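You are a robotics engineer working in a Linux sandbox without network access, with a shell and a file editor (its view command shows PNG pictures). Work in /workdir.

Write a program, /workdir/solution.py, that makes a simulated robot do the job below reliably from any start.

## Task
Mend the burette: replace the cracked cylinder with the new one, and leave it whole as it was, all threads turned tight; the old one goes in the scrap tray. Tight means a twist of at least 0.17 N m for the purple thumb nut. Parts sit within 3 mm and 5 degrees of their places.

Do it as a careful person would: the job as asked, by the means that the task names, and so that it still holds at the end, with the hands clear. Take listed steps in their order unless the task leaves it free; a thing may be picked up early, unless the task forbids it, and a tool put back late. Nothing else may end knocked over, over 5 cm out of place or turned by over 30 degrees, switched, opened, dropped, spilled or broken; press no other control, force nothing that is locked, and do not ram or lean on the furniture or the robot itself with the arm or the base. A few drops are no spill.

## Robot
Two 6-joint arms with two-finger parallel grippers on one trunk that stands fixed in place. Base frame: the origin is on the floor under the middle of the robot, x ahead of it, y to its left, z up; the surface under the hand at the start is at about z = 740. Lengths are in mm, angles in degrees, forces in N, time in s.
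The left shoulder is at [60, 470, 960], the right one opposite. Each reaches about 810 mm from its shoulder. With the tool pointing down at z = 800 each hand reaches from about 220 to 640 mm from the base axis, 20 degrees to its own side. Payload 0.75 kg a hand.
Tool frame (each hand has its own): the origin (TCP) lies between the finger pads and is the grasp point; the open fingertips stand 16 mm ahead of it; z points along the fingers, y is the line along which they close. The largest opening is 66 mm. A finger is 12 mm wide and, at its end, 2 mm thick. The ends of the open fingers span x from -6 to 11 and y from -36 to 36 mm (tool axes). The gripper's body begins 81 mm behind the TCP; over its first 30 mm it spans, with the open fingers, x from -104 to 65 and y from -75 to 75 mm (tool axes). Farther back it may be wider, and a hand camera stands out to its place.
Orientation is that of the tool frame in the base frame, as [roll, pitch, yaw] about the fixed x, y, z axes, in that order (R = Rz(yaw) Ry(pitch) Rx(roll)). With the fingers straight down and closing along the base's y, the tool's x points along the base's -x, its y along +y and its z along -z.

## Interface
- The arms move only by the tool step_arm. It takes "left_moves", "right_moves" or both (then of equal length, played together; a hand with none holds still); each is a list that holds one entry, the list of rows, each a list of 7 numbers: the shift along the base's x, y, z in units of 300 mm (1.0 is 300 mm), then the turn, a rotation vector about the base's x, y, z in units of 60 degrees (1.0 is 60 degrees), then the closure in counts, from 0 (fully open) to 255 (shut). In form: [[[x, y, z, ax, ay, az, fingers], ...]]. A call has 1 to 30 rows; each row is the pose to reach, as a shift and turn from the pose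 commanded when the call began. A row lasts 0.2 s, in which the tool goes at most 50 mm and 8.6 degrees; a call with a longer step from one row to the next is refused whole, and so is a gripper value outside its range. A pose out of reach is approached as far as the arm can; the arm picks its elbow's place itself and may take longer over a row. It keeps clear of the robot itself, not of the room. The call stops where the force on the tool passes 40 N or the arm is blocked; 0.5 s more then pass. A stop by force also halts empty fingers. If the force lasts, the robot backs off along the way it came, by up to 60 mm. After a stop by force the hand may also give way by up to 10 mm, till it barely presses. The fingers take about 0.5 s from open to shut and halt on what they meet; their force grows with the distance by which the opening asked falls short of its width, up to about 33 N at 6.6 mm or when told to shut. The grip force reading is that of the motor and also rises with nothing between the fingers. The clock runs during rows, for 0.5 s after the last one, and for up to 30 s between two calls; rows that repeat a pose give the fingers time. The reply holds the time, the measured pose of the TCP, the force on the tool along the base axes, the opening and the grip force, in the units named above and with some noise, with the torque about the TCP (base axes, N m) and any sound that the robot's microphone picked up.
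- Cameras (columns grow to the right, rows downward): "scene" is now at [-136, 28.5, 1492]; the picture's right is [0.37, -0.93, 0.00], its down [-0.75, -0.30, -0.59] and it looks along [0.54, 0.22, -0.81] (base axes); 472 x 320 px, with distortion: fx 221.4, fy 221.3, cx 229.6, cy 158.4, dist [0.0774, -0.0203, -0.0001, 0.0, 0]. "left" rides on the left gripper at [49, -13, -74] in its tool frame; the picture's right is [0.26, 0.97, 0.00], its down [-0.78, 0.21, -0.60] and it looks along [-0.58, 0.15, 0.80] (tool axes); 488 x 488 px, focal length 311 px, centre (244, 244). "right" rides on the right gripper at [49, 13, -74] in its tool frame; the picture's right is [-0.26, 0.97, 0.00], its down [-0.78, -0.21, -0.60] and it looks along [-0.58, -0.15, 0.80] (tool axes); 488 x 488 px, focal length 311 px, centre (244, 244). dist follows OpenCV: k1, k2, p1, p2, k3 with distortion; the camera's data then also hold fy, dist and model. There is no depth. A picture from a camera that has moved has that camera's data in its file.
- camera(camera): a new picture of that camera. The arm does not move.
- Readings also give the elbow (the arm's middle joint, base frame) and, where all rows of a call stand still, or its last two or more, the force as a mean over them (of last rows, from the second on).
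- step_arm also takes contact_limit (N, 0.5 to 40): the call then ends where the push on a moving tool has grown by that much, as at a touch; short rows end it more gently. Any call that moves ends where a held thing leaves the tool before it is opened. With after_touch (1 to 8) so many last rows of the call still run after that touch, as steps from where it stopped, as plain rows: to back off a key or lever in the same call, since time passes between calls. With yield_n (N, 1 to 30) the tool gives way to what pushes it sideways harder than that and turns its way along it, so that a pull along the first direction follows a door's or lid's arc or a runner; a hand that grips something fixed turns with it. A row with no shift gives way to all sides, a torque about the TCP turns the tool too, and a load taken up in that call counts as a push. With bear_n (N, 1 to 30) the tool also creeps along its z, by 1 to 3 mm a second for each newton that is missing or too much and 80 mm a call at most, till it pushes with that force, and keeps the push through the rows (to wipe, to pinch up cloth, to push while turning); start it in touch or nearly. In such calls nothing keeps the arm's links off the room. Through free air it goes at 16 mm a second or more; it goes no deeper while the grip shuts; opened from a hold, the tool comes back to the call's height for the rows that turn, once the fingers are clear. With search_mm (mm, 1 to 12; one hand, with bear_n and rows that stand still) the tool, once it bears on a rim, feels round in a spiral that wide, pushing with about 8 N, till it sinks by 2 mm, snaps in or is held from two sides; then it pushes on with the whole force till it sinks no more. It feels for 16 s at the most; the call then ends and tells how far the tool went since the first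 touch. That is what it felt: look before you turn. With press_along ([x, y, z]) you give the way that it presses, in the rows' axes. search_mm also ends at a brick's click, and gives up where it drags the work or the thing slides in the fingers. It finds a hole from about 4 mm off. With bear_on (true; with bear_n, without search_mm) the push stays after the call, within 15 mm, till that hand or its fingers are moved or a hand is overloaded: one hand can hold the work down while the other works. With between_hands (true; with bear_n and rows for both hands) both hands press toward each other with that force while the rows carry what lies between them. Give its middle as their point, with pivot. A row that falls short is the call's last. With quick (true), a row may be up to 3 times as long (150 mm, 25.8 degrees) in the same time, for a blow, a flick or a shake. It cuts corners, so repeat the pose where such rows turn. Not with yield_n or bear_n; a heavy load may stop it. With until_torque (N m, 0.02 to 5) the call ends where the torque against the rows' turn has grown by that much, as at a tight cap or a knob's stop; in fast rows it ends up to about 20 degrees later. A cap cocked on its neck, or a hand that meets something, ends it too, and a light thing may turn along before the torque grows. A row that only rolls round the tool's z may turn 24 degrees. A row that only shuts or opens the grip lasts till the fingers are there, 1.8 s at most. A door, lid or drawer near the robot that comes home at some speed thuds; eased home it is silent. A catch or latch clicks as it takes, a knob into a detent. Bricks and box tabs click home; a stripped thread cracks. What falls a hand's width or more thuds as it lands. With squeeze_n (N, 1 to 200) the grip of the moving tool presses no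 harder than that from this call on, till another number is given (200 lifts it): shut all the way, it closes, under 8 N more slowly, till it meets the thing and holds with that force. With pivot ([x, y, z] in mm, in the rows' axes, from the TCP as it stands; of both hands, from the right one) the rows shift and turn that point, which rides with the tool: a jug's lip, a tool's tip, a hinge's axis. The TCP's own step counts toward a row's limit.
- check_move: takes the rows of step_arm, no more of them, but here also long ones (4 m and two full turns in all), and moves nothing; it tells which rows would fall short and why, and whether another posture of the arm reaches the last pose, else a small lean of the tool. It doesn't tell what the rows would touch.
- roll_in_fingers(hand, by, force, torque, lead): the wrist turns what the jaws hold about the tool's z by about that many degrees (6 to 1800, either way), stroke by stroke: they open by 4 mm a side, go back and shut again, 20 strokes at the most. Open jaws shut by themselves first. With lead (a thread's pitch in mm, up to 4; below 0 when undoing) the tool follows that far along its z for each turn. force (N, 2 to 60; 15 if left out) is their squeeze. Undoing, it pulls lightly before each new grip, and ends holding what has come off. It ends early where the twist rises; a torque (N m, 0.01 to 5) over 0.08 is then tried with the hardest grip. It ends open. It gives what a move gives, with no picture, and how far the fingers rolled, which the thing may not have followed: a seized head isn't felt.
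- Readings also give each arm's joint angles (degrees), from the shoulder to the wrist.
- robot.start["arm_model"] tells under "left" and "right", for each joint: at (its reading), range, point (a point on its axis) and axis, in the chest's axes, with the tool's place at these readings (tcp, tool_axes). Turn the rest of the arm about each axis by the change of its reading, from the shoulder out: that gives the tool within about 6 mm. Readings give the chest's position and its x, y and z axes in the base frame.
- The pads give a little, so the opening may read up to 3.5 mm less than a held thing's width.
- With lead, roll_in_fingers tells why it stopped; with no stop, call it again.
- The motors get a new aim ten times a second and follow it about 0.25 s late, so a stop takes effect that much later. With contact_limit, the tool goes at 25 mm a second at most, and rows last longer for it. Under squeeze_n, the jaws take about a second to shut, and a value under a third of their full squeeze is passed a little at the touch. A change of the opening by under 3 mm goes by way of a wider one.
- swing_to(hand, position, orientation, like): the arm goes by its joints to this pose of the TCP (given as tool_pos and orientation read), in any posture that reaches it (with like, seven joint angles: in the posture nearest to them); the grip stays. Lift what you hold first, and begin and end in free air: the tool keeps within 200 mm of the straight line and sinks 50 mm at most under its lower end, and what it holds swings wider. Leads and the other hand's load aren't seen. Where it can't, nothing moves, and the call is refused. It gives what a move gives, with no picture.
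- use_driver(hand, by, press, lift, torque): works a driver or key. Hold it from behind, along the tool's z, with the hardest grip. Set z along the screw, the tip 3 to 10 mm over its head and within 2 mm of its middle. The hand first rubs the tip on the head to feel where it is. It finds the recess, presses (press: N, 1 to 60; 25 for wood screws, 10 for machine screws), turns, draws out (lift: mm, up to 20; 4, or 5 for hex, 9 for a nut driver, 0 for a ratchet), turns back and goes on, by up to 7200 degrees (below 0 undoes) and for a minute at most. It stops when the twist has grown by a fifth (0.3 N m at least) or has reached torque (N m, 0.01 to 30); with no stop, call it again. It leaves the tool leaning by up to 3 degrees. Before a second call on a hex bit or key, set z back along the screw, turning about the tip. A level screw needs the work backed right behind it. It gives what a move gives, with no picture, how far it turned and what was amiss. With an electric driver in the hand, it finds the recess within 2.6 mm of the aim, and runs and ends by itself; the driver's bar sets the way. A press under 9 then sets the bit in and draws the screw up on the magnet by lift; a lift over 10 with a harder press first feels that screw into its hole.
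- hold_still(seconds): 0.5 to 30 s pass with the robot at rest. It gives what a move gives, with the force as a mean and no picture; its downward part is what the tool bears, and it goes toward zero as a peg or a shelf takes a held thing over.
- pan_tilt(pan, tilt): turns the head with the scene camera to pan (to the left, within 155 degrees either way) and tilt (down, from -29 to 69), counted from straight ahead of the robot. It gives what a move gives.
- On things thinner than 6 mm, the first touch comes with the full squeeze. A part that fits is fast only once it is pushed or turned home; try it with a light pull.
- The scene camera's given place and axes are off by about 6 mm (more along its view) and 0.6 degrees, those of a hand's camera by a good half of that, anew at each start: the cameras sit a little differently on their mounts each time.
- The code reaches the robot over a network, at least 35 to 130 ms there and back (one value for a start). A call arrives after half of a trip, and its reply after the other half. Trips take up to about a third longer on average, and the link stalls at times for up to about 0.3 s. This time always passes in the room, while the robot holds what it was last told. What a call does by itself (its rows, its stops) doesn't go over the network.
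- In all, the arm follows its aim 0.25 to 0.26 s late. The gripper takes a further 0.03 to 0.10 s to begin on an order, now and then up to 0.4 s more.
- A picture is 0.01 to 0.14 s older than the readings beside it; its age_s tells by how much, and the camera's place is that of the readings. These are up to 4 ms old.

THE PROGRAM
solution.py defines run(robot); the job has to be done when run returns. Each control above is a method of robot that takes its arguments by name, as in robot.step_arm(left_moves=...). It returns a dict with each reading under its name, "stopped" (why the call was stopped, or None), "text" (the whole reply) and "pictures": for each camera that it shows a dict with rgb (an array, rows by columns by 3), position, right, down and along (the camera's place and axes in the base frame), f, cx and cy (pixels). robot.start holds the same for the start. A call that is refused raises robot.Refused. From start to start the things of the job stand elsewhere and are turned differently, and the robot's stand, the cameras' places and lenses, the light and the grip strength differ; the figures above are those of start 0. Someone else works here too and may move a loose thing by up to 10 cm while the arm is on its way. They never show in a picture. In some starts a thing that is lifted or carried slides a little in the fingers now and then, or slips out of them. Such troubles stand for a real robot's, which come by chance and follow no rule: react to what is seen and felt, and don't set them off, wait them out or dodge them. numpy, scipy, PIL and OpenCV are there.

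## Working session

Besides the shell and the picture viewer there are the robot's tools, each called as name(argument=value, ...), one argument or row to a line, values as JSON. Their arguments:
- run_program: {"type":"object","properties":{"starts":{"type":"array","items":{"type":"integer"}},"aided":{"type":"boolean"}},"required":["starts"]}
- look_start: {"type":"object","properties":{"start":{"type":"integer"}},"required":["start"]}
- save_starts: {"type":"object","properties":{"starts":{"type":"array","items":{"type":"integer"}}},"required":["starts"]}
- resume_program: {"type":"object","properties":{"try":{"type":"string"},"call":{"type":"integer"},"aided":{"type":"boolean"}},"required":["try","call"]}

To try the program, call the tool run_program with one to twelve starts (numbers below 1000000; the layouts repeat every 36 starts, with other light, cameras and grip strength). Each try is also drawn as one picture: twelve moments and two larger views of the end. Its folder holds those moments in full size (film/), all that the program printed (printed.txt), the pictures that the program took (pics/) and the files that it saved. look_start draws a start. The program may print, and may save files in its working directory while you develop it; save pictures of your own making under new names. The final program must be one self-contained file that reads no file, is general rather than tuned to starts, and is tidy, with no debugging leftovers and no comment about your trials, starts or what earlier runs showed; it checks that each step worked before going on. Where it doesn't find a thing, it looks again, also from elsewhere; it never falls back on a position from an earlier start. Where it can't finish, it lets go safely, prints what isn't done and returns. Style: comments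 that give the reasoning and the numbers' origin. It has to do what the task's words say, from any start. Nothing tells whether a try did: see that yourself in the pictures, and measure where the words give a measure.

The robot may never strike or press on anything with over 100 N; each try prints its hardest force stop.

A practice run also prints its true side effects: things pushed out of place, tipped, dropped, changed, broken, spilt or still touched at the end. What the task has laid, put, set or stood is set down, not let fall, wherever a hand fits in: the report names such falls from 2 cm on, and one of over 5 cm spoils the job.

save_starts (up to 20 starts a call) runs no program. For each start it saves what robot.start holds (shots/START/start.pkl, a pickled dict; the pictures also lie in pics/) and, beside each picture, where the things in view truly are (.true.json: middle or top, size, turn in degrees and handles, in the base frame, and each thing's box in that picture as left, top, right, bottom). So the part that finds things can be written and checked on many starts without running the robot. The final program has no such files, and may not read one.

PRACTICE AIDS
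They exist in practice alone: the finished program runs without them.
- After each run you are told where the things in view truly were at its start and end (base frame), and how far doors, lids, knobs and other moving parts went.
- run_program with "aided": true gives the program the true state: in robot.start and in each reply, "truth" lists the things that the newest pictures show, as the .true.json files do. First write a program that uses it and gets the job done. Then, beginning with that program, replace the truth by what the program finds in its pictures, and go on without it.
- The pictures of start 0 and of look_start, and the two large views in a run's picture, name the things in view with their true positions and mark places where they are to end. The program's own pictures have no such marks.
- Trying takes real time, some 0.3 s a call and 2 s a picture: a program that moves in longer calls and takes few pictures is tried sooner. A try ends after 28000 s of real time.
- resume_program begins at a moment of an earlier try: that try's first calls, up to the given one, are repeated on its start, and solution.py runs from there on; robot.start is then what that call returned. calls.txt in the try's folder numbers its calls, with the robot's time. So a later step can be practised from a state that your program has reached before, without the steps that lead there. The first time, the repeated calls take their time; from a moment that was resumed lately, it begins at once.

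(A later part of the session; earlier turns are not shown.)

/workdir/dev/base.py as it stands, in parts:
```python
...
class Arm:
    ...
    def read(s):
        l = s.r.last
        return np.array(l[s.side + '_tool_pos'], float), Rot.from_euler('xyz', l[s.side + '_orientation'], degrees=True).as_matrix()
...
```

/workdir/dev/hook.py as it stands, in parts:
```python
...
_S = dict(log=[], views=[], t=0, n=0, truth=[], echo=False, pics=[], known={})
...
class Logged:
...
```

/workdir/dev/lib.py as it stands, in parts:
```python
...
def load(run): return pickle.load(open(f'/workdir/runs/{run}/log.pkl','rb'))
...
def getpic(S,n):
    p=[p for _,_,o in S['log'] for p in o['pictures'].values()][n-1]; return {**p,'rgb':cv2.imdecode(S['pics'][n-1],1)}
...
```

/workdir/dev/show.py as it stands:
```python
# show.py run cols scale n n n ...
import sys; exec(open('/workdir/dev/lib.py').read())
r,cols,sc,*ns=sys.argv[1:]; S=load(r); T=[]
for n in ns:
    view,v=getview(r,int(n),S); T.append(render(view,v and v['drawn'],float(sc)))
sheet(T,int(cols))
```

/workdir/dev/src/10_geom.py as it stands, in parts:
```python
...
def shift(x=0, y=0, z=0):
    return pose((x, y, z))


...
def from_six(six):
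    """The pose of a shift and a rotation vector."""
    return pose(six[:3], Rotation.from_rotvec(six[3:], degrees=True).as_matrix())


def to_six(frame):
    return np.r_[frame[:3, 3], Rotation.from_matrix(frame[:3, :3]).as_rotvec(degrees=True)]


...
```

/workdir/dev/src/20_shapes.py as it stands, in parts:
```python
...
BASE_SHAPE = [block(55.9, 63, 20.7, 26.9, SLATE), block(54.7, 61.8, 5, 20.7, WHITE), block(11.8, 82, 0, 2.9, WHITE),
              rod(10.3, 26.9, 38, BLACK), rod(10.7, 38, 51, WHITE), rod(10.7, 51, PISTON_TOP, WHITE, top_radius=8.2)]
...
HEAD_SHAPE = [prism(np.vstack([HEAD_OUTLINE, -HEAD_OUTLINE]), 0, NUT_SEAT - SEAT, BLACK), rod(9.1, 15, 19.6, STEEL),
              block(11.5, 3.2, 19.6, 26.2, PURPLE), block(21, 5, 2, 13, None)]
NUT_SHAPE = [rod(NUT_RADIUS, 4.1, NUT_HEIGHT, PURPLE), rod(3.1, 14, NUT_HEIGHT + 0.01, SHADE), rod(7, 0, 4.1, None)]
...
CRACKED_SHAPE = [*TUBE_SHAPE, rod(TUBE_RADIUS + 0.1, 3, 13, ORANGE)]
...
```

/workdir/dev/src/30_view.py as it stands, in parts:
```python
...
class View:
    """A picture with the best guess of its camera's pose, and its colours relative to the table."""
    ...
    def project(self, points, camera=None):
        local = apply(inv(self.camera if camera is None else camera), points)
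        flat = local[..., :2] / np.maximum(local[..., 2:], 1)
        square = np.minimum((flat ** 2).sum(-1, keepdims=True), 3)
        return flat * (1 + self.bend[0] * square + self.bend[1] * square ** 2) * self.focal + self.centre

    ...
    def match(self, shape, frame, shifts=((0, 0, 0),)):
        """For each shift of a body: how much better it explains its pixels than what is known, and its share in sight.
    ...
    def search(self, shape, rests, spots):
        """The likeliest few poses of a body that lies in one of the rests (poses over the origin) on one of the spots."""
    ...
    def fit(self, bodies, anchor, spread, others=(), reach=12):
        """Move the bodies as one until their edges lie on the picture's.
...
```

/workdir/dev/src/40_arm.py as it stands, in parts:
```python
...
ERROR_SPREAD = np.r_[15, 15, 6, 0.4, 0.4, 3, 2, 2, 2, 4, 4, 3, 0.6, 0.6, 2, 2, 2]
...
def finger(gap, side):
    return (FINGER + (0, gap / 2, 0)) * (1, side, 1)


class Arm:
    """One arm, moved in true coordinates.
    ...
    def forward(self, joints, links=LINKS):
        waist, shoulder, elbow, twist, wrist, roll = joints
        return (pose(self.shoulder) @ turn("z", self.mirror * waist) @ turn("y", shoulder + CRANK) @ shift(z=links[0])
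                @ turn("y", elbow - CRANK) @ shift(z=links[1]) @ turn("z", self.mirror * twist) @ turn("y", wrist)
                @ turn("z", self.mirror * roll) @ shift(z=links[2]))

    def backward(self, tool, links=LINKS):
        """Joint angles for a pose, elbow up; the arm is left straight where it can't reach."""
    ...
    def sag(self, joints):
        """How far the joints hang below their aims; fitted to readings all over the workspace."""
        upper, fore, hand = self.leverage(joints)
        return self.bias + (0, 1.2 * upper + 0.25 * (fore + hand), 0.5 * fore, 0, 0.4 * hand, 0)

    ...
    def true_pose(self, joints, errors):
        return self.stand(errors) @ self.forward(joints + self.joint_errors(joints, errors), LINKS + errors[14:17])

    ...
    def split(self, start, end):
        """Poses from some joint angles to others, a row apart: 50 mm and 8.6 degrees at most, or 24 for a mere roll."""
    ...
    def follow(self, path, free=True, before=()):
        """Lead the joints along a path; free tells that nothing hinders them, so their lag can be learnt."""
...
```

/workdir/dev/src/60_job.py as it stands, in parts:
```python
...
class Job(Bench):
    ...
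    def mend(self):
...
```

View /workdir/dev/m.png

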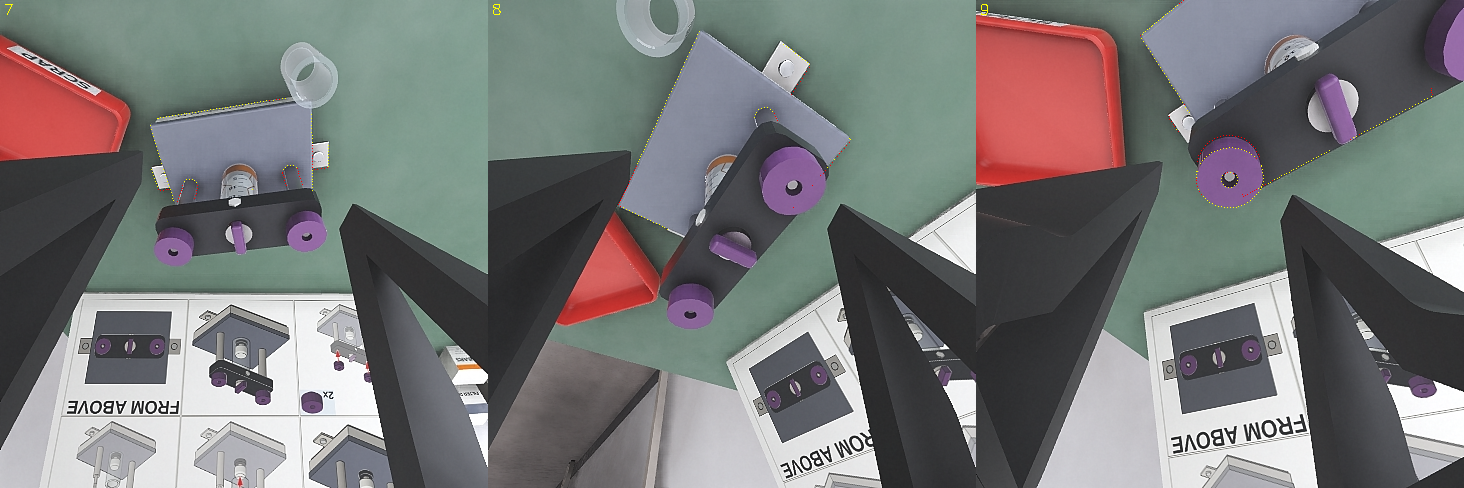

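```bash
cd /workdir && cat > dev/lg.sh <<'E'
#!/bin/bash
# lg.sh run from to [exclude]
awk -v a=$2 -v b=$3 '$1>=a && $1<=b' /workdir/runs/$1/dbg.txt | grep -v "${4:-locate}" | sed -E 's/np.float64//g; s/array//g; s/  +/ /g; s/\[ /[/g; s/ \]/]/g; s/\(the readings.*//; s/\.0\b//g; s/ sd \[.*//; s/(follow.* err \[[^]]*\]) \[[^]]*\]/\1/; s/(\.[0-9])[0-9]( |\])/\1\2/g' | cut -c1-${5:-190}
E
chmod +x dev/lg.sh; dev/lg.sh 021_start9 139 152; echo; dev/lg.sh 021_start1 205 222; echo; dev/lg.sh 021_start5 305 318; grep "measure valve head" runs/021_start1/dbg.txt | head -1;  grep "measure right thumb" runs/021_start5/dbg.txt | head -1
```

```text
139 275s follow right [444.5 -82.3 858.9] err [2.1 -1.5 0.9] F [-8.2, -9.3, -2.4] gap 46.8 
141 277s follow right [443.3 -81.3 850.4] err [1. -0.5 -1.5] F [8.3, 6.6, -0.3] gap 46.8 
143 279s follow right [440.8 -79.5 824.8] err [-1.4 1.2 0.8] F [-7.2, -6.4, -1.5] gap 46.8 
144 280s follow right [441.9 -80.7 823.7] err [-0.3 0.1 -0.2] F [9.9, 9.6, 0.5] gap 46.8 
147 285s REPLY step_arm stopped in row 10 (right hand): the held thing left the tool; the commanded pose is now the measured one {'stopped in row 10 (right hand)': 'the held thing left the t
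147 285s follow right [440.9 -81.2 856.2] err [-1.4 -0.6 -0.5] F [-10.5, -10.5, -2] gap 25.4 stopped in row 10 (right hand): the held thing left the tool; the commanded pose is now the measu
147 285s TROUBLE the right arm was stopped: stopped in row 10 (right hand): the held thing left the tool; the commanded pose is now the measured one
149 288s follow right [440.3 -81.4 887.2] err [-0.7 -0.3 -4.3] F [6.1, 7.1, 0.9] gap 46.4 
150 290s follow right [368.3 -137.8 933.8] err [1.0 1.0 -3.7] F [10.1, 11.3, 2.2] gap 46.4 
151 290s measure cracked cylinder pic 48 [-13.5 8.3 -1.2 0. -0. -0.] share 0.2 29 [-13.2 -11.7 59.7 0.0 0.3 74.9] [([450, -80, 798], -88, 0)]
151 290s search 48 [(0, ([712., -42., 740.])), (0, ([732., -38., 740.])), (0, ([712., -2., 740.]))]
152 294s follow right [452.3 -173.6 938.3] err [-1.2 0.0 0.7] F [-8.4, -5.1, -2.1] gap 46.4 

205 388s measure valve head pic 68 [0. 0. 0. 0. 0. 0.] share 0.0 0 [-5.9 211.6 1.5 0. -0. 0.3] [([369, 202, 753], -91, 0)]
205 388s search 68 [(0.16, ([520., -390., 740.])), (0.16, ([544., -442., 740.])), (0.16, ([520., -426., 740.]))]
205 388s measure valve head pic 68 [-10.1 2.9 0.6 -0. -0. -5.6] share 0.0 0 [62.4 -417.9 0.6 -0. -0. 25.3] [([369, 202, 753], -91, 0)]
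205 388s measure valve head pic 68 [1.7 0.1 -0.9 0. 0. -0.2] share 0.1 3 [98.3 -465.1 -0.9 0. 0. 60.7] [([369, 202, 753], -91, 0)]
205 388s measure valve head pic 68 [-2.9 -0.1 0.7 0. -0. 2.0] share 0.0 1 [70.8 -452.7 0.7 0. -0. 33.0] [([369, 202, 753], -91, 0)]
205 388s measure valve head pic 68 [1.9 0.0 -0.9 0. -0. 0.5] share 0.2 6 [98.4 -460.9 -0.9 0. 0. 61.5] [([369, 202, 753], -91, 0)]
205 388s measure valve head pic 68 [0. 0. 0. 0. 0. 0.] share 0.0 0 [75.9 -371.1 0. -0. -0. -14.] [([369, 202, 753], -91, 0)]
206 396s follow left [368.2 268.8 940.1] err [1.1 -0.6 -2.3] F [5.2, -2.4, -0.7] gap 52.8 
207 396s measure valve head pic 69 [0. 0. 0. 0. 0. 0.] share 0.0 0 [-5.9 211.6 1.5 0. -0. 0.3] [([369, 202, 753], -91, 0)]
207 396s search 69 [(0.81, ([380., 210., 740.])), (0.52, ([380., 210., 740.])), (0.51, ([380., 210., 740.]))]
207 396s measure valve head pic 69 [-3.0 1.4 1.7 0. 0. -2.3] share 0.9 137 [-80.8 183.6 1.7 0. 0. -1.3] [([369, 202, 753], -91, 0)]
207 396s TROUBLE the valve head is not where it was
209 400s follow left [367.9 268.8 939.9] err [0.2 -0.1 -0.0] F [4.4, -2.6, 1.7] gap 63.7 
209 400s route valve head [((4.5), 'left', 18, ([454.61, 26.4]))]
211 405s follow left [377.3 212.8 833.7] err [0.2 -1.9 2.5] F [0.4, -2.1, -1.1] gap 52.8 
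212 405s measure valve head pic 70 [-0.5 -0.2 -0.3 0. -0. 0.0] share 0.6 148 [-81.4 183.3 1.3 0. -0. -1.3] [([369, 202, 753], -91, 0)]
213 407s follow left [376.9 215.0 793.1] err [0.4 0.4 -0.8] F [2.1, -1.3, -3] gap 52.8 
214 407s measure valve head pic 71 [-0.0 0.1 -0.1 0. -0. -0.0] share 0.7 217 [-81.4 183.4 1.2 0. -0. -1.3] [([369, 202, 753], -91, 0)]
215 409s follow left [376.9 215.1 761.3] err [0.4 0.4 0.6] F [3.4, -1, -2.3] gap 52.8 
216 409s measure valve head pic 72 [0.0 -0.4 -0.7 0. -0. -0.1] share 0.4 178 [-81.4 183.0 0.5 0. -0. -1.4] [([369, 202, 753], -91, 0)]
216 409s search 72 [(0.69, ([376., 214., 740.])), (0.68, ([376., 210., 740.])), (0.56, ([368., 214., 740.]))]
216 409s measure valve head pic 72 [0.4 -3.1 0.5 0. -0. -2.4] share 0.4 177 [-81.4 183.0 0.5 0. -0. -1.4] [([369, 202, 753], -91, 0)]
216 409s measure valve head pic 72 [0.4 0.8 0.5 0. -0. -2.4] share 0.4 177 [-81.4 183.0 0.5 0. -0. -1.4] [([369, 202, 753], -91, 0)]
216 409s measure valve head pic 72 [8.9 -0.8 0.5 0. -0. 12.5] share 0.4 177 [-81.4 183.0 0.5 0. -0. -1.4] [([369, 202, 753], -91, 0)]
216 409s measure valve head pic 72 [-11.9 -0.0 0.5 0. -0. -17.4] share 0.4 179 [-81.4 183.0 0.5 0. -0. -1.4] [([369, 202, 753], -91, 0)]
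216 409s measure valve head pic 72 [7.9 3.0 0.5 0. -0. 12.5] share 0.4 179 [-81.4 183.0 0.5 0. -0. -1.4] [([369, 202, 753], -91, 0)]
216 409s measure valve head pic 72 [-14.1 1.0 -1.3 0. -0. -6.0] share 0.0 14 [-74.5 180.1 -1.3 0. -0. 24.9] [([369, 202, 753], -91, 0)]
217 423s follow left [298.0 255.1 940.4] err [1.2 -0.0 -2.0] F [5.3, -3.5, -0.5] gap 52.8 
218 423s measure valve head pic 73 [-0.1 -0.8 -0.3 -0. -0. -0.0] share 0.9 157 [-81.6 182.6 0.8 0. -0. -1.4] [([369, 202, 753], -91, 0)]
219 426s REPLY step_arm stopped in row 12 (left hand): the force on the tool passed its limit at 40 N 
219 426s follow left [368.9 216.2 773.4] err [-7.3 2.3 13.1] F [5.8, -4.7, -1.3] gap 52.8 stopped in row 12 (left hand): the force on the tool passed its limit at 40 N 
219 426s TROUBLE the left arm was stopped: stopped in row 12 (left hand): the force on the tool passed its limit at 40 N 
221 430s follow left [362.7 218.8 831.9] err [-4.3 2.5 -1.6] F [-2.5, 0.8, -0.8] gap 62.7 
221 430s route valve head [((4.5), 'left', 18, ([454.61, 26.4]))]

305 520s nut pic 85 [0.6 0.3 0.1 -0.3 0.9 -0.] share 0.9 105 height -0.2 [([450, 164, 850], 87, 0), ([320, 190, 747], 129, 0)]
305 520s route right thumb nut [((2), 'left', 0, ([446.57, 79.4]))]
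307 527s follow left [316.1 195.7 828.0] err [0. 1.2 -2.3] F [0.1, 1.5, -2.9] gap 40.3 
308 527s measure right thumb nut pic 86 [0. 0. 0. 0. 0. 0.] share 0.0 0 [-130.7 70.7 0.3 -0. -0. -90.] [([450, 164, 850], 87, 0), ([384, 240, 747], 130, 0)]
308 527s search 86 [(0.6, ([360., 230., 740.])), (0.01, ([412., -182., 740.])), (0.01, ([412., -186., 740.]))]
308 527s measure right thumb nut pic 86 [0.9 -1.0 1.3 -0. -0. -0.] share 0.9 98 [-86. 105.2 1.3 0. -0. 0.1] [([450, 164, 850], 87, 0), ([384, 240, 747], 130, 0)]
308 527s TROUBLE the right thumb nut is not where it was
310 530s follow left [316.2 195.3 834.8] err [0.8 -1.3 2.8] F [2, -3.4, -2.2] gap 50.4 
310 530s route right thumb nut [((3.3), 'left', 0, ([446.57, 79.4]))]
312 534s follow left [360.1 229.1 834.1] err [-0.8 0.2 2.8] F [-1.2, -0.2, 1] gap 40.3 
313 534s measure right thumb nut pic 87 [-11.3 6.7 0.0 -0. 0. 0.] share 0.0 6 [-74.5 111.7 1.3 0. -0. -119.8] [([450, 164, 850], 87, 0), ([386, 241, 747], 130, 0)]
313 534s search 87 [(0.5, ([384., 242., 740.]))]
313 534s measure right thumb nut pic 87 [-1.0 3.5 1.3 -0. -0. 0.] share 1.0 76 [-64. 121.9 1.3 -0. -0. 0.1] [([450, 164, 850], 87, 0), ([386, 241, 747], 130, 0)]
313 534s TROUBLE the right thumb nut is not where it was
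315 537s follow left [361.1 229.4 834.6] err [-0.2 0.3 0.1] F [-0.5, -0.2, -3.6] gap 50.4 
315 537s route right thumb nut [((4.6), 'left', 0, ([446.57, 79.4]))]
317 544s follow left [383.9 244.4 832.7] err [0.9 -1.1 1.4] F [8.2, -4.6, -1.7] gap 40.3 
318 544s measure right thumb nut pic 88 [-0.6 -0.4 -0.9 0. -0. -0.] share 0.9 74 [-64.3 121.2 0.4 -0. -0. 30.1] [([450, 164, 850], 87, 0), ([386, 241, 747], 130, 0)]
153 306s measure valve head pic 51 [ 2.39 -1.85  1.56  0.   -0.    0.3 ] share 0.62 144 [ -5.97 211.64   1.56   0.    -0.     0.3 ] [([444.0, 230.0, 753.0], -90.0, 0)]
57 120s measure right thumb nut pic 20 [ 0.51  1.13  0.36  0.   -0.    0.  ] share 0.96 76 [-130.73   70.73    0.36   -0.     -0.    -90.  ] [([450.0, 164.0, 850.0], -90.0, 0), ([320.0, 190.0, 747.0], 129.0, 0)]
```

```bash
cd /workdir && cat > dev/an20.py <<'E'
exec(open('/workdir/dev/lib.py').read()); _S['echo']=False; _S['mute']=True
for r in ('021_start9','021_start1','021_start20'):
    _S['log']=[];_S['n']=0;_S['views']=[]; rows=[]
    send=Arm.send
    def s2(self,steps,**k):
        st=send(self,steps,**k)
        if not st:
            q=self.joints; T=self.forward(q); J=[]
            for ax in np.eye(6):
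                T2=self.forward(q+.01*ax); J.append(np.r_[(T2-T)[:3,3]/1000/np.radians(.01),to_six(T2@inv(T))[3:]/.01])
            w=np.r_[self.readings[self.side+'_wrist_force'],self.readings[self.side+'_ft_torque']]
            rows.append(np.r_[self.backward(self.aim)+self.sag(q)-q,-np.array(J)@w,q,w,self.mirror])
        return st
    Arm.send=s2
    try: Job(Logged(None,(r,110))).mend()
    except ReplayEnd as e: print(e)
    Arm.send=send; rows=np.array(rows)
    for m in(-1,1):
      R=rows[rows[:,-1]==m]
      if len(R)>15:
        print(r,m,len(R),[ (np.polyfit(R[:,j],R[:,6+j],1).round(2).tolist(), round(float(np.corrcoef(R[:,j],R[:,6+j])[0,1]),2)) for j in range(5)])
    if r=='021_start9': print(rows[-22:,[1,2,4,7,8,10,14,18,19,20]])
E
python3 dev/an20.py; python3 dev/show.py 021_start1 2 1.5 70 72
```

```text
end
021_start9 1 70 [([0.47, -0.07], 0.13), ([2.76, -0.8], 0.59), ([0.31, -0.27], 0.06), ([0.09, -0.02], 0.13), ([0.86, 0.28], 0.21)]
[[  1.77  -4.36   3.76   2.06   3.52   2.67  41.59  10.1   10.5    1.4 ]
 [  0.61  -0.89   0.53   0.46   0.77   0.55  38.12   2.8    2.5    0.5 ]
 [ -1.15  -1.01   0.87  -8.19  -2.93   1.42  38.22   6.2    6.   -15.  ]
 [  0.26  -0.97   0.44  -3.78  -4.58  -2.95  38.2  -11.1  -12.5   -4.3 ]
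 [ -0.05  -0.11  -0.    -4.55  -5.    -3.1   37.34 -11.1  -12.5   -5.4 ]
 [ -1.5   -0.32   0.6   -1.4    3.87   5.46  37.35  18.7   20.8   -6.8 ]
 [ -0.02   0.15   0.08   0.95   2.12   1.84  37.09   6.8    8.4    0.4 ]
 [ -1.51  -0.12   0.38  -6.91  -2.67   1.15  37.54   4.1    2.9  -13.  ]
 [  0.27  -0.15   0.34   3.07   4.78   3.7   37.38  13.1   15.3    2.6 ]
 [ -1.66  -0.26   0.42 -10.39  -6.78  -1.52  37.3   -6.4   -7.4  -17.1 ]
 [ -0.19   0.28  -0.14   0.76   1.78   1.59  36.95   5.8    7.     0.2 ]
 [  0.26  -1.88   1.48   2.43   4.76   3.95  39.11  13.7   16.6    1.  ]
 [ -0.05  -0.41  -0.04  -1.82  -1.43  -0.57  37.64  -2.    -2.3   -2.7 ]
 [ -0.09  -0.23   0.28  -2.76  -2.16  -0.76  37.46  -3.3   -4.2   -4.4 ]
 [ -1.37  -0.39   0.2    0.79   5.12   5.68  37.34  18.    21.9   -3.2 ]
 [  0.12   0.24  -0.18  -0.34   0.35   0.61  37.     2.2    2.6   -1.  ]
 [ -0.75  -0.28   0.31   0.42   2.67   2.94  37.78   9.1   11.5   -1.4 ]
 [  0.27   0.18   0.02  -0.95  -0.84  -0.46  37.02  -1.7   -1.    -1.3 ]
 [  0.24  -0.13   0.24   1.11   2.77   1.86  59.47   5.1    9.1    0.1 ]
 [  0.36   0.04  -0.37  -2.27  -3.74  -2.13  61.98  -5.8  -10.3   -0.5 ]
 [ -0.56   0.13   0.19   1.64   3.77   2.39  61.89   6.2   12.    -1.3 ]
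 [  0.02  -0.39   0.55   0.97   3.02   2.13  62.41   5.5    9.8   -2.  ]]
Trying again: the right thumb nut is not seen on its stud
end
021_start1 -1 16 [([1.48, -0.07], 0.3), ([1.2, -1.58], 0.35), ([3.4, -1.05], 0.39), ([0.24, -0.02], 0.18), ([1.89, -1.01], 0.22)]
021_start1 1 55 [([0.78, 0.03], 0.21), ([2.07, -0.11], 0.4), ([-0.08, 0.89], -0.01), ([0.59, -0.0], 0.52), ([1.23, 0.62], 0.24)]
end
021_start20 -1 68 [([0.57, 0.01], 0.22), ([3.65, -0.83], 0.79), ([4.69, -0.22], 0.49), ([0.02, 0.0], 0.02), ([1.58, -0.04], 0.27)]
```

View /workdir/dev/m.png

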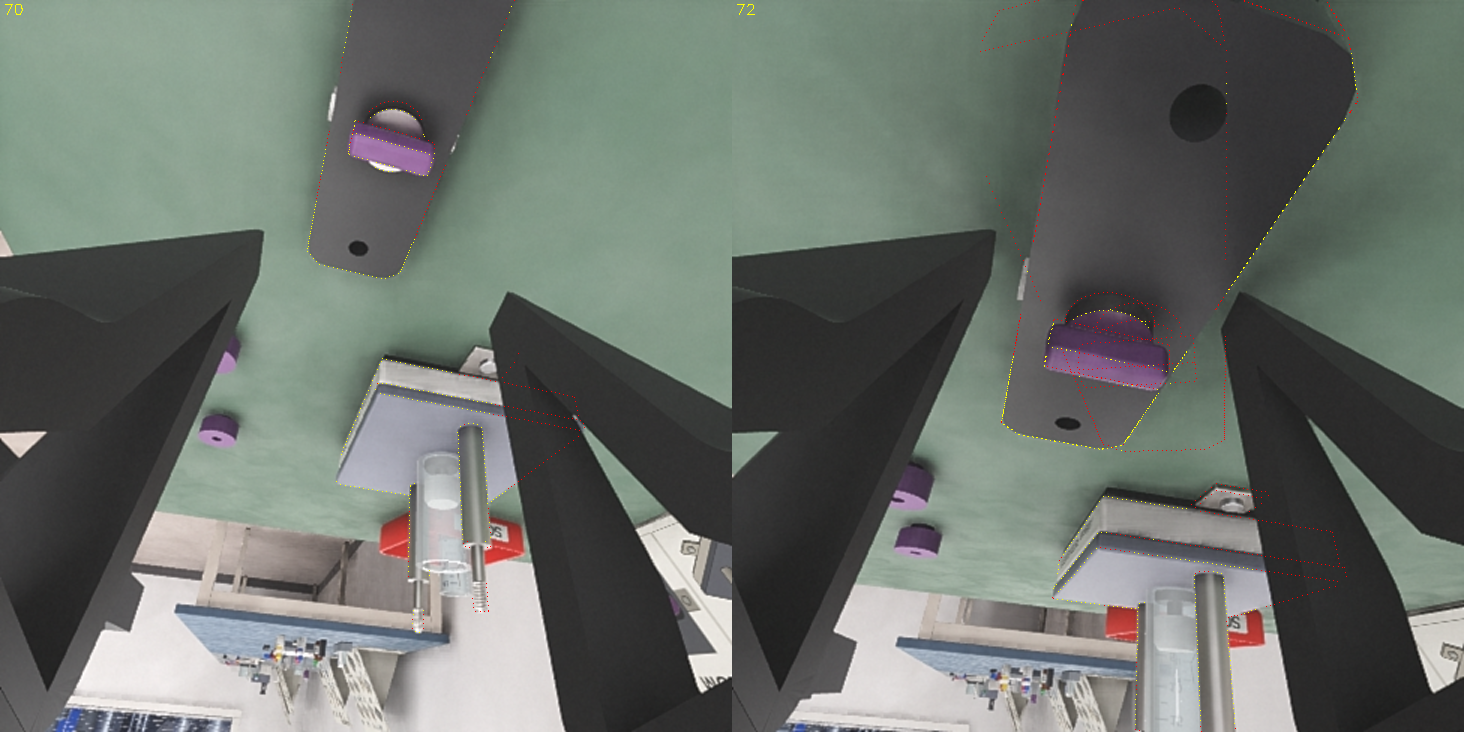

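```bash
cd /workdir && cat > dev/slides.py <<'E'
import sys,re,glob,numpy as np
for f in sorted(sum((glob.glob(f'/workdir/runs/{r}*/dbg.txt') for r in sys.argv[1:]),[])):
    for l in open(f):
        m=re.match(r'(\d+) \S+ inhand (.*) pic (\d+) \[(.*?)\] share (\S+) (\d+) at \[(.*?)\] (.*)',l)
        if m:
            s=np.array(m[4].split(),float)
            if abs(s[:3]).max()>1.6 or abs(s[3:]).max()>2.5 or float(m[5])<.5: print(f.split('/')[3],m[1],m[2],'pic',m[3],s.round(1),m[5],m[6],'z',m[7].split()[2], 'tilt',re.findall(r', (\d+)\)',m[8]))
E
python3 dev/slides.py 018 021; dev/lg.sh 021_start3 83 93 | cut -c1-170; dev/lg.sh 021_start1 56 68 "follow\|locate"
```

```text
018_start0 144 cracked cylinder pic 48 [-0.7  0.2  2.3  0.2  1.2 -0.1] 0.80 150 z 85.6 tilt ['1']
018_start1 61 right thumb nut pic 18 [-1.  -0.2  1.8 -0.2  2.9  0. ] 0.84 72 z 71.58 tilt ['0', '2']
018_start1 112 left thumb nut pic 36 [-0.4  0.1 -2.1  0.1 -0.2 -0. ] 0.84 54 z 130.94 tilt ['0', '0']
018_start11 169 cracked cylinder pic 57 [-1.  -0.4  2.2 -0.3  1.   0.1] 0.75 154 z 76.44 tilt ['0']
018_start11 175 cracked cylinder pic 59 [ 1.   0.4 -2.2  0.2 -1.  -0. ] 0.71 169 z 4.48 tilt ['1']
021_start1 75 right thumb nut pic 21 [ 0.2 -0.  -2.4  0.1 -2.7 -0. ] 0.66 40 z 132.34 tilt ['0', '3']
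021_start1 124 left thumb nut pic 40 [-0.3  0.1 -1.8  0.1 -0.7  0. ] 0.91 58 z 130.6 tilt ['0', '0']
021_start1 150 valve head pic 50 [-0.1  0.3  0.8 -0.3  0.   0.5] 0.49 171 z 0.85 tilt ['1']
021_start1 165 cracked cylinder pic 55 [-0.6 -0.3  2.  -0.1  0.8  0. ] 0.83 156 z 73.33 tilt ['0']
021_start1 167 cracked cylinder pic 56 [ 0.8  0.2 -2.   0.  -0.8 -0. ] 0.68 148 z 13.93 tilt ['1']
021_start1 243 valve head pic 78 [ 0.2  0.1  0.8 -0.6 -0.1 -0.1] 0.42 143 z 138.39 tilt ['1']
021_start1 250 valve head pic 79 [ 0.1  0.   0.7  0.   0.  -0.3] 0.47 160 z 116.93 tilt ['0']
021_start1 251 valve head pic 80 [-0.1 -0.  -0.2  0.6  0.  -0.2] 0.49 169 z 117.12 tilt ['0']
021_start10 132 cracked cylinder pic 45 [-0.4  0.2  2.2 -0.4  0.6  0.2] 0.71 168 z 75.89 tilt ['1']
021_start10 138 cracked cylinder pic 46 [ 0.8 -0.2 -1.9 -0.2 -0.7  0.1] 0.66 153 z 11.46 tilt ['0']
021_start2 88 left thumb nut pic 30 [-1.9 -0.1 -2.1  0.1 -0.3  0. ] 0.83 53 z 132.34 tilt ['1', '0']
021_start20 128 cracked cylinder pic 45 [-0.7  0.1  2.1  0.   0.2  0. ] 0.73 149 z 74.51 tilt ['1']
021_start20 130 cracked cylinder pic 46 [ 1.  -0.1 -2.  -0.2 -1.   0. ] 0.66 141 z 13.45 tilt ['0']
021_start27 181 cracked cylinder pic 65 [-0.7 -0.3  2.1  0.2  1.  -0.1] 0.81 179 z 80.33 tilt ['1']
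021_start27 203 new cylinder pic 73 [-0.5  0.3  1.7  0.3  0.6 -0.1] 0.65 119 z 54.41 tilt ['0']
021_start27 219 new cylinder pic 76 [ 0.7 -0.2 -1.8 -0.2 -0.6  0. ] 0.72 143 z 28.93 tilt ['1']
021_start32 102 valve head pic 38 [ 0.8  0.   4.7 -0.   0.3  0. ] 0.74 240 z 69.48 tilt ['0']
021_start32 120 cracked cylinder pic 45 [-0.6  0.2  2.5 -0.   0.6  0. ] 0.71 156 z 76.93 tilt ['0']
021_start32 122 cracked cylinder pic 46 [ 0.8 -0.2 -2.1  0.  -0.8  0. ] 0.73 159 z 11.56 tilt ['0']
021_start32 177 valve head pic 67 [ 0.4  0.   3.8 -0.1  0.2 -0. ] 0.78 266 z 103.64 tilt ['0']
021_start4 45 right thumb nut pic 17 [-1.  -0.3  2.1 -0.4  3.2 -0. ] 0.84 79 z 74.7 tilt ['0', '3']
021_start4 93 left thumb nut pic 35 [-1.9  0.  -4.1  0.   0.3 -0. ] 0.74 45 z 130.54 tilt ['1', '0']
021_start4 135 cracked cylinder pic 50 [-0.5 -0.3  1.8 -0.   0.6  0.1] 0.71 153 z 70.8 tilt ['1']
021_start4 137 cracked cylinder pic 51 [ 0.7  0.3 -1.9  0.1 -0.8 -0. ] 0.70 162 z 13.74 tilt ['1']
021_start5 133 cracked cylinder pic 45 [-0.3  0.2  1.7 -0.   0.2 -0.1] 0.68 125 z 75.87 tilt ['0']
021_start8 88 left thumb nut pic 30 [-0.8  0.1 -3.7 -0.1  0.8  0. ] 0.69 42 z 128.68 tilt ['1', '0']
021_start8 318 right thumb nut pic 89 [ 0.3  0.   3.5  0.  -0.3  0. ] 0.78 69 z 133.33 tilt ['0', '1']
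021_start9 46 right thumb nut pic 17 [-0.9 -0.2  1.6 -0.   1.2  0. ] 0.82 72 z 74.77 tilt ['0', '1']
021_start9 104 left thumb nut pic 33 [-0.3  0.1  0.2  0.1 -3.3  0. ] 0.66 38 z 137.51 tilt ['3', '0']
83 163s nut pic 24 [1.0 -0.1 2.6 -0.1 2.4 -0.] share 0.7 86 height 6.6 [([450, 164, 850], -90, 0), ([450, 76, 856], -21, 0)]
84 164s follow left [435.8 70.0 868.0] err [-0.0 0. -0.0] F [-6.1, 6.7, -3.4] gap 40.2 
85 164s nut pic 25 [1.0 0.2 -1.0 -0.5 1.5 -0.] share 0.8 118 height 5.5 [([450, 164, 850], -90, 0), ([450, 76, 856], -21, 0)]
86 168s follow left [435.7 69.6 868.0] err [-0.1 -0.3 1.0] F [-10.7, 10.6, -3.3] gap 36.1 
87 172s undo tool [2.1 -46.0 140.4] tilt [0.5 -0.3] q6 159.6 gap 23.9 32.6 [16.7, -16.1, 0.4] [0.23, 0.13, 0.0]
88 172s nut pic 26 [0.7 -0.1 11.9 0.3 1.9 -0.] share 0.4 41 height 17.5 [([450, 164, 850], -90, 0), ([451, 74, 870], -63, 0)]
88 172s TROUBLE the right thumb nut is not seen on its stud
89 174s REPLY step_arm None {'heard': 'thud'}
90 175s follow left [438.8 67.5 890.6] err [0.8 -0.5 -2.1] F [15.3, -14.1, 2.1] gap 33.9 
92 182s follow left [434.8 70.7 897.7] err [-1.0 0.7 1.6] F [-11.7, 12.4, -3.8] gap 39.9 
93 182s nut pic 27 [0.0 -0.0 9.4 0.1 0.2 0.] share 0.0 2 height 15 [([450, 164, 850], -90, 0), ([468, -173, 753], -100, 90)]
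93 182s TROUBLE the right thumb nut is not seen on its stud
56 113s undo tool [-0.2 -44.8 126.8] tilt [1.8 2.1] q6 -158.8 gap 23.4 31.3 [22.7, 26.8, -3.9] [-0.26, 0.25, -0.0]
57 113s nut pic 15 [0.1 -0.1 0.3 0.1 0.2 0.] share 0.6 41 height 4.9 [([450, 64, 850], -90, 0), ([450, -24, 855], -84, 0)]
59 122s undo tool [-0.3 -44.8 130.3] tilt [1.4 2.0] q6 -159.0 gap 23.7 32.5 [7.7, 9.7, -7.2] [0.35, -0.13, -0.0]
60 122s nut pic 16 [0.1 -0.1 0.7 0.3 0.3 -0.] share 0.6 40 height 5.6 [([450, 64, 850], -90, 0), ([450, -24, 856], -120, 0)]
62 132s undo tool [1.1 -44.0 138.1] tilt [2.1 2.4] q6 -159.5 gap 23.7 32.6 [7.5, 7.1, -4.3] [0.08, -0.18, -0.0]
63 132s nut pic 17 [0.0 0.0 7.2 0.5 -0.1 0.] share 0.4 26 height 12.9 [([450, 64, 850], -90, 0), ([451, -24, 867], -161, 4)]
63 132s TROUBLE the right thumb nut is not seen on its stud
68 141s nut pic 18 [0.2 -0.0 1.2 -0.4 0.8 0.] share 1.0 110 height 6.9 [([450, 64, 850], -90, 0), ([450, -24, 856], -162, 0)]
```

```bash
cd /workdir && cat > dev/an21.py <<'E'
import sys; exec(open('/workdir/dev/lib.py').read())
if not _os.path.exists('dev/first.pkl'):
    D=[]
    for r in sorted(glob.glob('runs/021*')+glob.glob('runs/018*')):
        S=load(r[5:]); B=from_six(np.array(re.search(r'burette \[(.*?)\]',open(r+'/dbg.txt').read())[1].split(),float))
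        for v in S['views'][:3]: D.append((r[9:],B,getpic(S,v['n']),{k:v[k] for k in('gap','mount','joints','side','n','camera')}))
    pickle.dump(D,open('dev/first.pkl','wb'))
D=pickle.load(open('dev/first.pkl','rb')); rob=Logged(None,('021_start3',0)); note=lambda *a:None
def mk(p,v,cam):
    view=View(p,cam)
    for side in(-1,1):
        o=view.project(finger(v['gap'],side),v['mount']).astype(np.int32); cv2.fillPoly(view.open,[o],0); cv2.polylines(view.open,[o],True,0,11)
    return view
rng=np.random.default_rng(0); tot=[]; t0=_time.time()
for r,B,p,v in D:
    arm=Arm(rob,dict(rob.start),v['side']); q=v['joints']; res=[]
    for k in range(5):
        tool=arm.true_pose(q,rng.normal(size=17)*ERROR_SPREAD*(0.6 if k else 0))
        J=np.column_stack([to_six(inv(arm.true_pose(q,arm.errors))@arm.true_pose(q,.01*a)) for a in np.eye(17)])/.01
        view=mk(p,v,tool@v['mount']); six,cov,sh,n=view.fit([(BASE_SHAPE,B),(HEAD_SHAPE,B@shift(z=88))],tool,J@arm.doubt@J.T,[(CRACKED_SHAPE,B@shift(z=28))]+[(NUT_SHAPE,B@shift(0,y,103)) for y in(44,-44)],110)
        res.append((sh,n,tool@inv(from_six(six))))
    best=max(res,key=lambda x:x[1]); out=[(x[0],norm(to_six(inv(best[2])@x[2])[3:])) for x in res]; tot+=out
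    if min(o[0] for o in out)<.8 or max(o[1] for o in out)>1: print(r,v['n'],best[1],' '.join('%.2f/%.1f'%o for o in out))
tot=np.array(tot); print('bad',(tot[:,1]>1).mean(),'share of good',np.percentile(tot[tot[:,1]<1,0],[0,10,50]),_time.time()-t0)
E
python3 dev/an21.py
```

```text
start0 4 297 0.82/0.0 0.77/0.0 0.77/0.0 0.79/0.1 0.74/0.0
start0 5 298 0.89/0.0 0.81/0.1 0.71/0.1 0.81/0.0 0.44/5.9
start0 6 346 0.84/0.0 0.78/0.0 0.88/0.0 0.53/3.5 0.17/8.3
start1 4 271 0.92/0.0 0.81/0.1 0.80/0.1 0.81/0.1 0.81/0.0
start1 5 390 0.84/0.0 0.81/0.0 0.80/0.1 0.79/0.1 0.79/0.0
start1 6 367 0.93/0.0 0.78/0.0 0.89/0.0 0.92/0.0 0.27/2.3
start11 4 265 0.75/0.0 0.78/0.0 0.75/0.1 0.76/0.0 0.77/0.0
start11 5 322 0.76/0.0 0.75/0.0 0.75/0.0 0.75/0.0 0.78/0.0
start11 6 356 0.82/0.0 0.75/0.1 0.74/0.0 0.35/1.7 0.16/6.8
start7 4 240 0.80/0.0 0.76/0.0 0.68/0.0 0.70/0.0 0.81/0.0
start7 5 313 0.80/0.0 0.75/0.1 0.73/0.0 0.81/0.0 0.77/0.0
start7 6 305 0.74/0.1 0.71/0.1 0.67/0.1 0.71/0.0 0.82/0.0
start1 4 287 0.92/0.0 0.80/0.0 0.79/0.1 0.84/0.1 0.83/0.0
start1 5 353 0.82/0.0 0.79/0.0 0.75/0.0 0.76/0.0 0.76/0.0
start1 6 386 0.93/0.0 0.83/0.0 0.25/2.5 0.77/0.0 0.88/0.0
start10 4 266 0.89/0.1 0.79/0.0 0.84/0.0 0.81/0.1 0.78/0.1
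start10 5 337 0.87/0.0 0.83/0.0 0.76/0.0 0.75/0.0 0.76/0.0
start10 6 325 0.86/0.0 0.79/0.0 0.87/0.0 0.74/0.0 0.27/8.4
start15 4 267 0.82/0.1 0.71/0.0 0.76/0.0 0.74/0.0 0.81/0.1
start15 5 316 0.79/0.0 0.75/0.0 0.77/0.0 0.73/0.0 0.74/0.0
start15 6 300 0.79/0.0 0.73/0.2 0.70/0.0 0.37/4.8 0.27/7.6
start2 4 240 0.85/0.0 0.71/0.0 0.72/0.0 0.74/0.0 0.75/0.0
start2 5 312 0.89/0.0 0.74/0.1 0.75/0.0 0.74/0.0 0.67/0.1
start2 6 330 0.77/0.0 0.74/0.0 0.72/0.0 0.70/0.0 0.81/0.0
start20 4 257 0.82/0.0 0.76/0.1 0.77/0.0 0.77/0.0 0.78/0.1
start20 5 321 0.80/0.0 0.70/0.1 0.72/0.0 0.75/0.0 0.71/0.0
start20 6 358 0.85/0.0 0.18/6.7 0.79/0.0 0.79/0.0 0.78/0.0
start27 4 235 0.75/0.0 0.71/0.0 0.78/0.0 0.74/0.0 0.88/0.1
start27 5 347 0.80/0.0 0.82/0.0 0.78/0.0 0.79/0.0 0.81/0.0
start27 6 293 0.77/0.0 0.79/0.0 0.71/0.0 0.76/0.0 0.17/8.9
start3 4 287 0.79/0.0 0.75/0.1 0.74/0.0 0.78/0.0 0.80/0.0
start3 5 303 0.76/0.0 0.38/3.1 0.76/0.0 0.74/0.1 0.73/0.0
start3 6 329 0.73/0.0 0.73/0.0 0.72/0.0 0.83/0.0 0.75/0.0
start32 4 259 0.78/0.0 0.74/0.2 0.78/0.0 0.77/0.1 0.80/0.0
start32 5 315 0.82/0.1 0.40/4.3 0.75/0.1 0.42/4.3 0.75/0.0
start32 6 326 0.75/0.0 0.27/8.5 0.74/0.7 0.17/7.9 0.80/0.0
start4 4 275 0.81/0.0 0.81/0.1 0.80/0.0 0.79/0.1 0.80/0.0
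start4 5 385 0.80/0.0 0.82/0.0 0.78/0.0 0.85/0.0 0.78/0.0
start4 6 342 0.72/0.0 0.68/0.6 0.42/1.5 0.69/0.0 0.75/0.0
start5 4 262 0.95/0.1 0.81/0.0 0.76/0.1 0.77/0.0 0.81/0.1
start5 5 317 0.92/0.1 0.48/1.4 0.79/0.0 0.90/0.1 0.77/0.0
start5 6 337 0.89/0.0 0.82/0.0 0.91/0.0 0.77/0.0 0.76/0.0
start8 4 287 0.86/0.1 0.80/0.0 0.79/0.0 0.77/0.0 0.88/0.0
start8 5 318 0.78/0.0 0.35/3.5 0.76/0.0 0.79/0.1 0.75/0.0
start8 6 336 0.76/0.0 0.78/0.0 0.21/9.4 0.78/0.0 0.76/0.0
start9 4 272 0.88/0.1 0.80/0.1 0.78/0.0 0.48/0.9 0.79/0.0
start9 5 399 0.82/0.0 0.85/0.0 0.19/7.9 0.77/0.0 0.75/0.0
start9 6 276 0.84/0.1 0.46/0.8 0.23/13.0 0.77/0.1 0.77/0.0
bad 0.09583333333333334 share of good [0.46 0.72 0.78] 45.75016379356384
```

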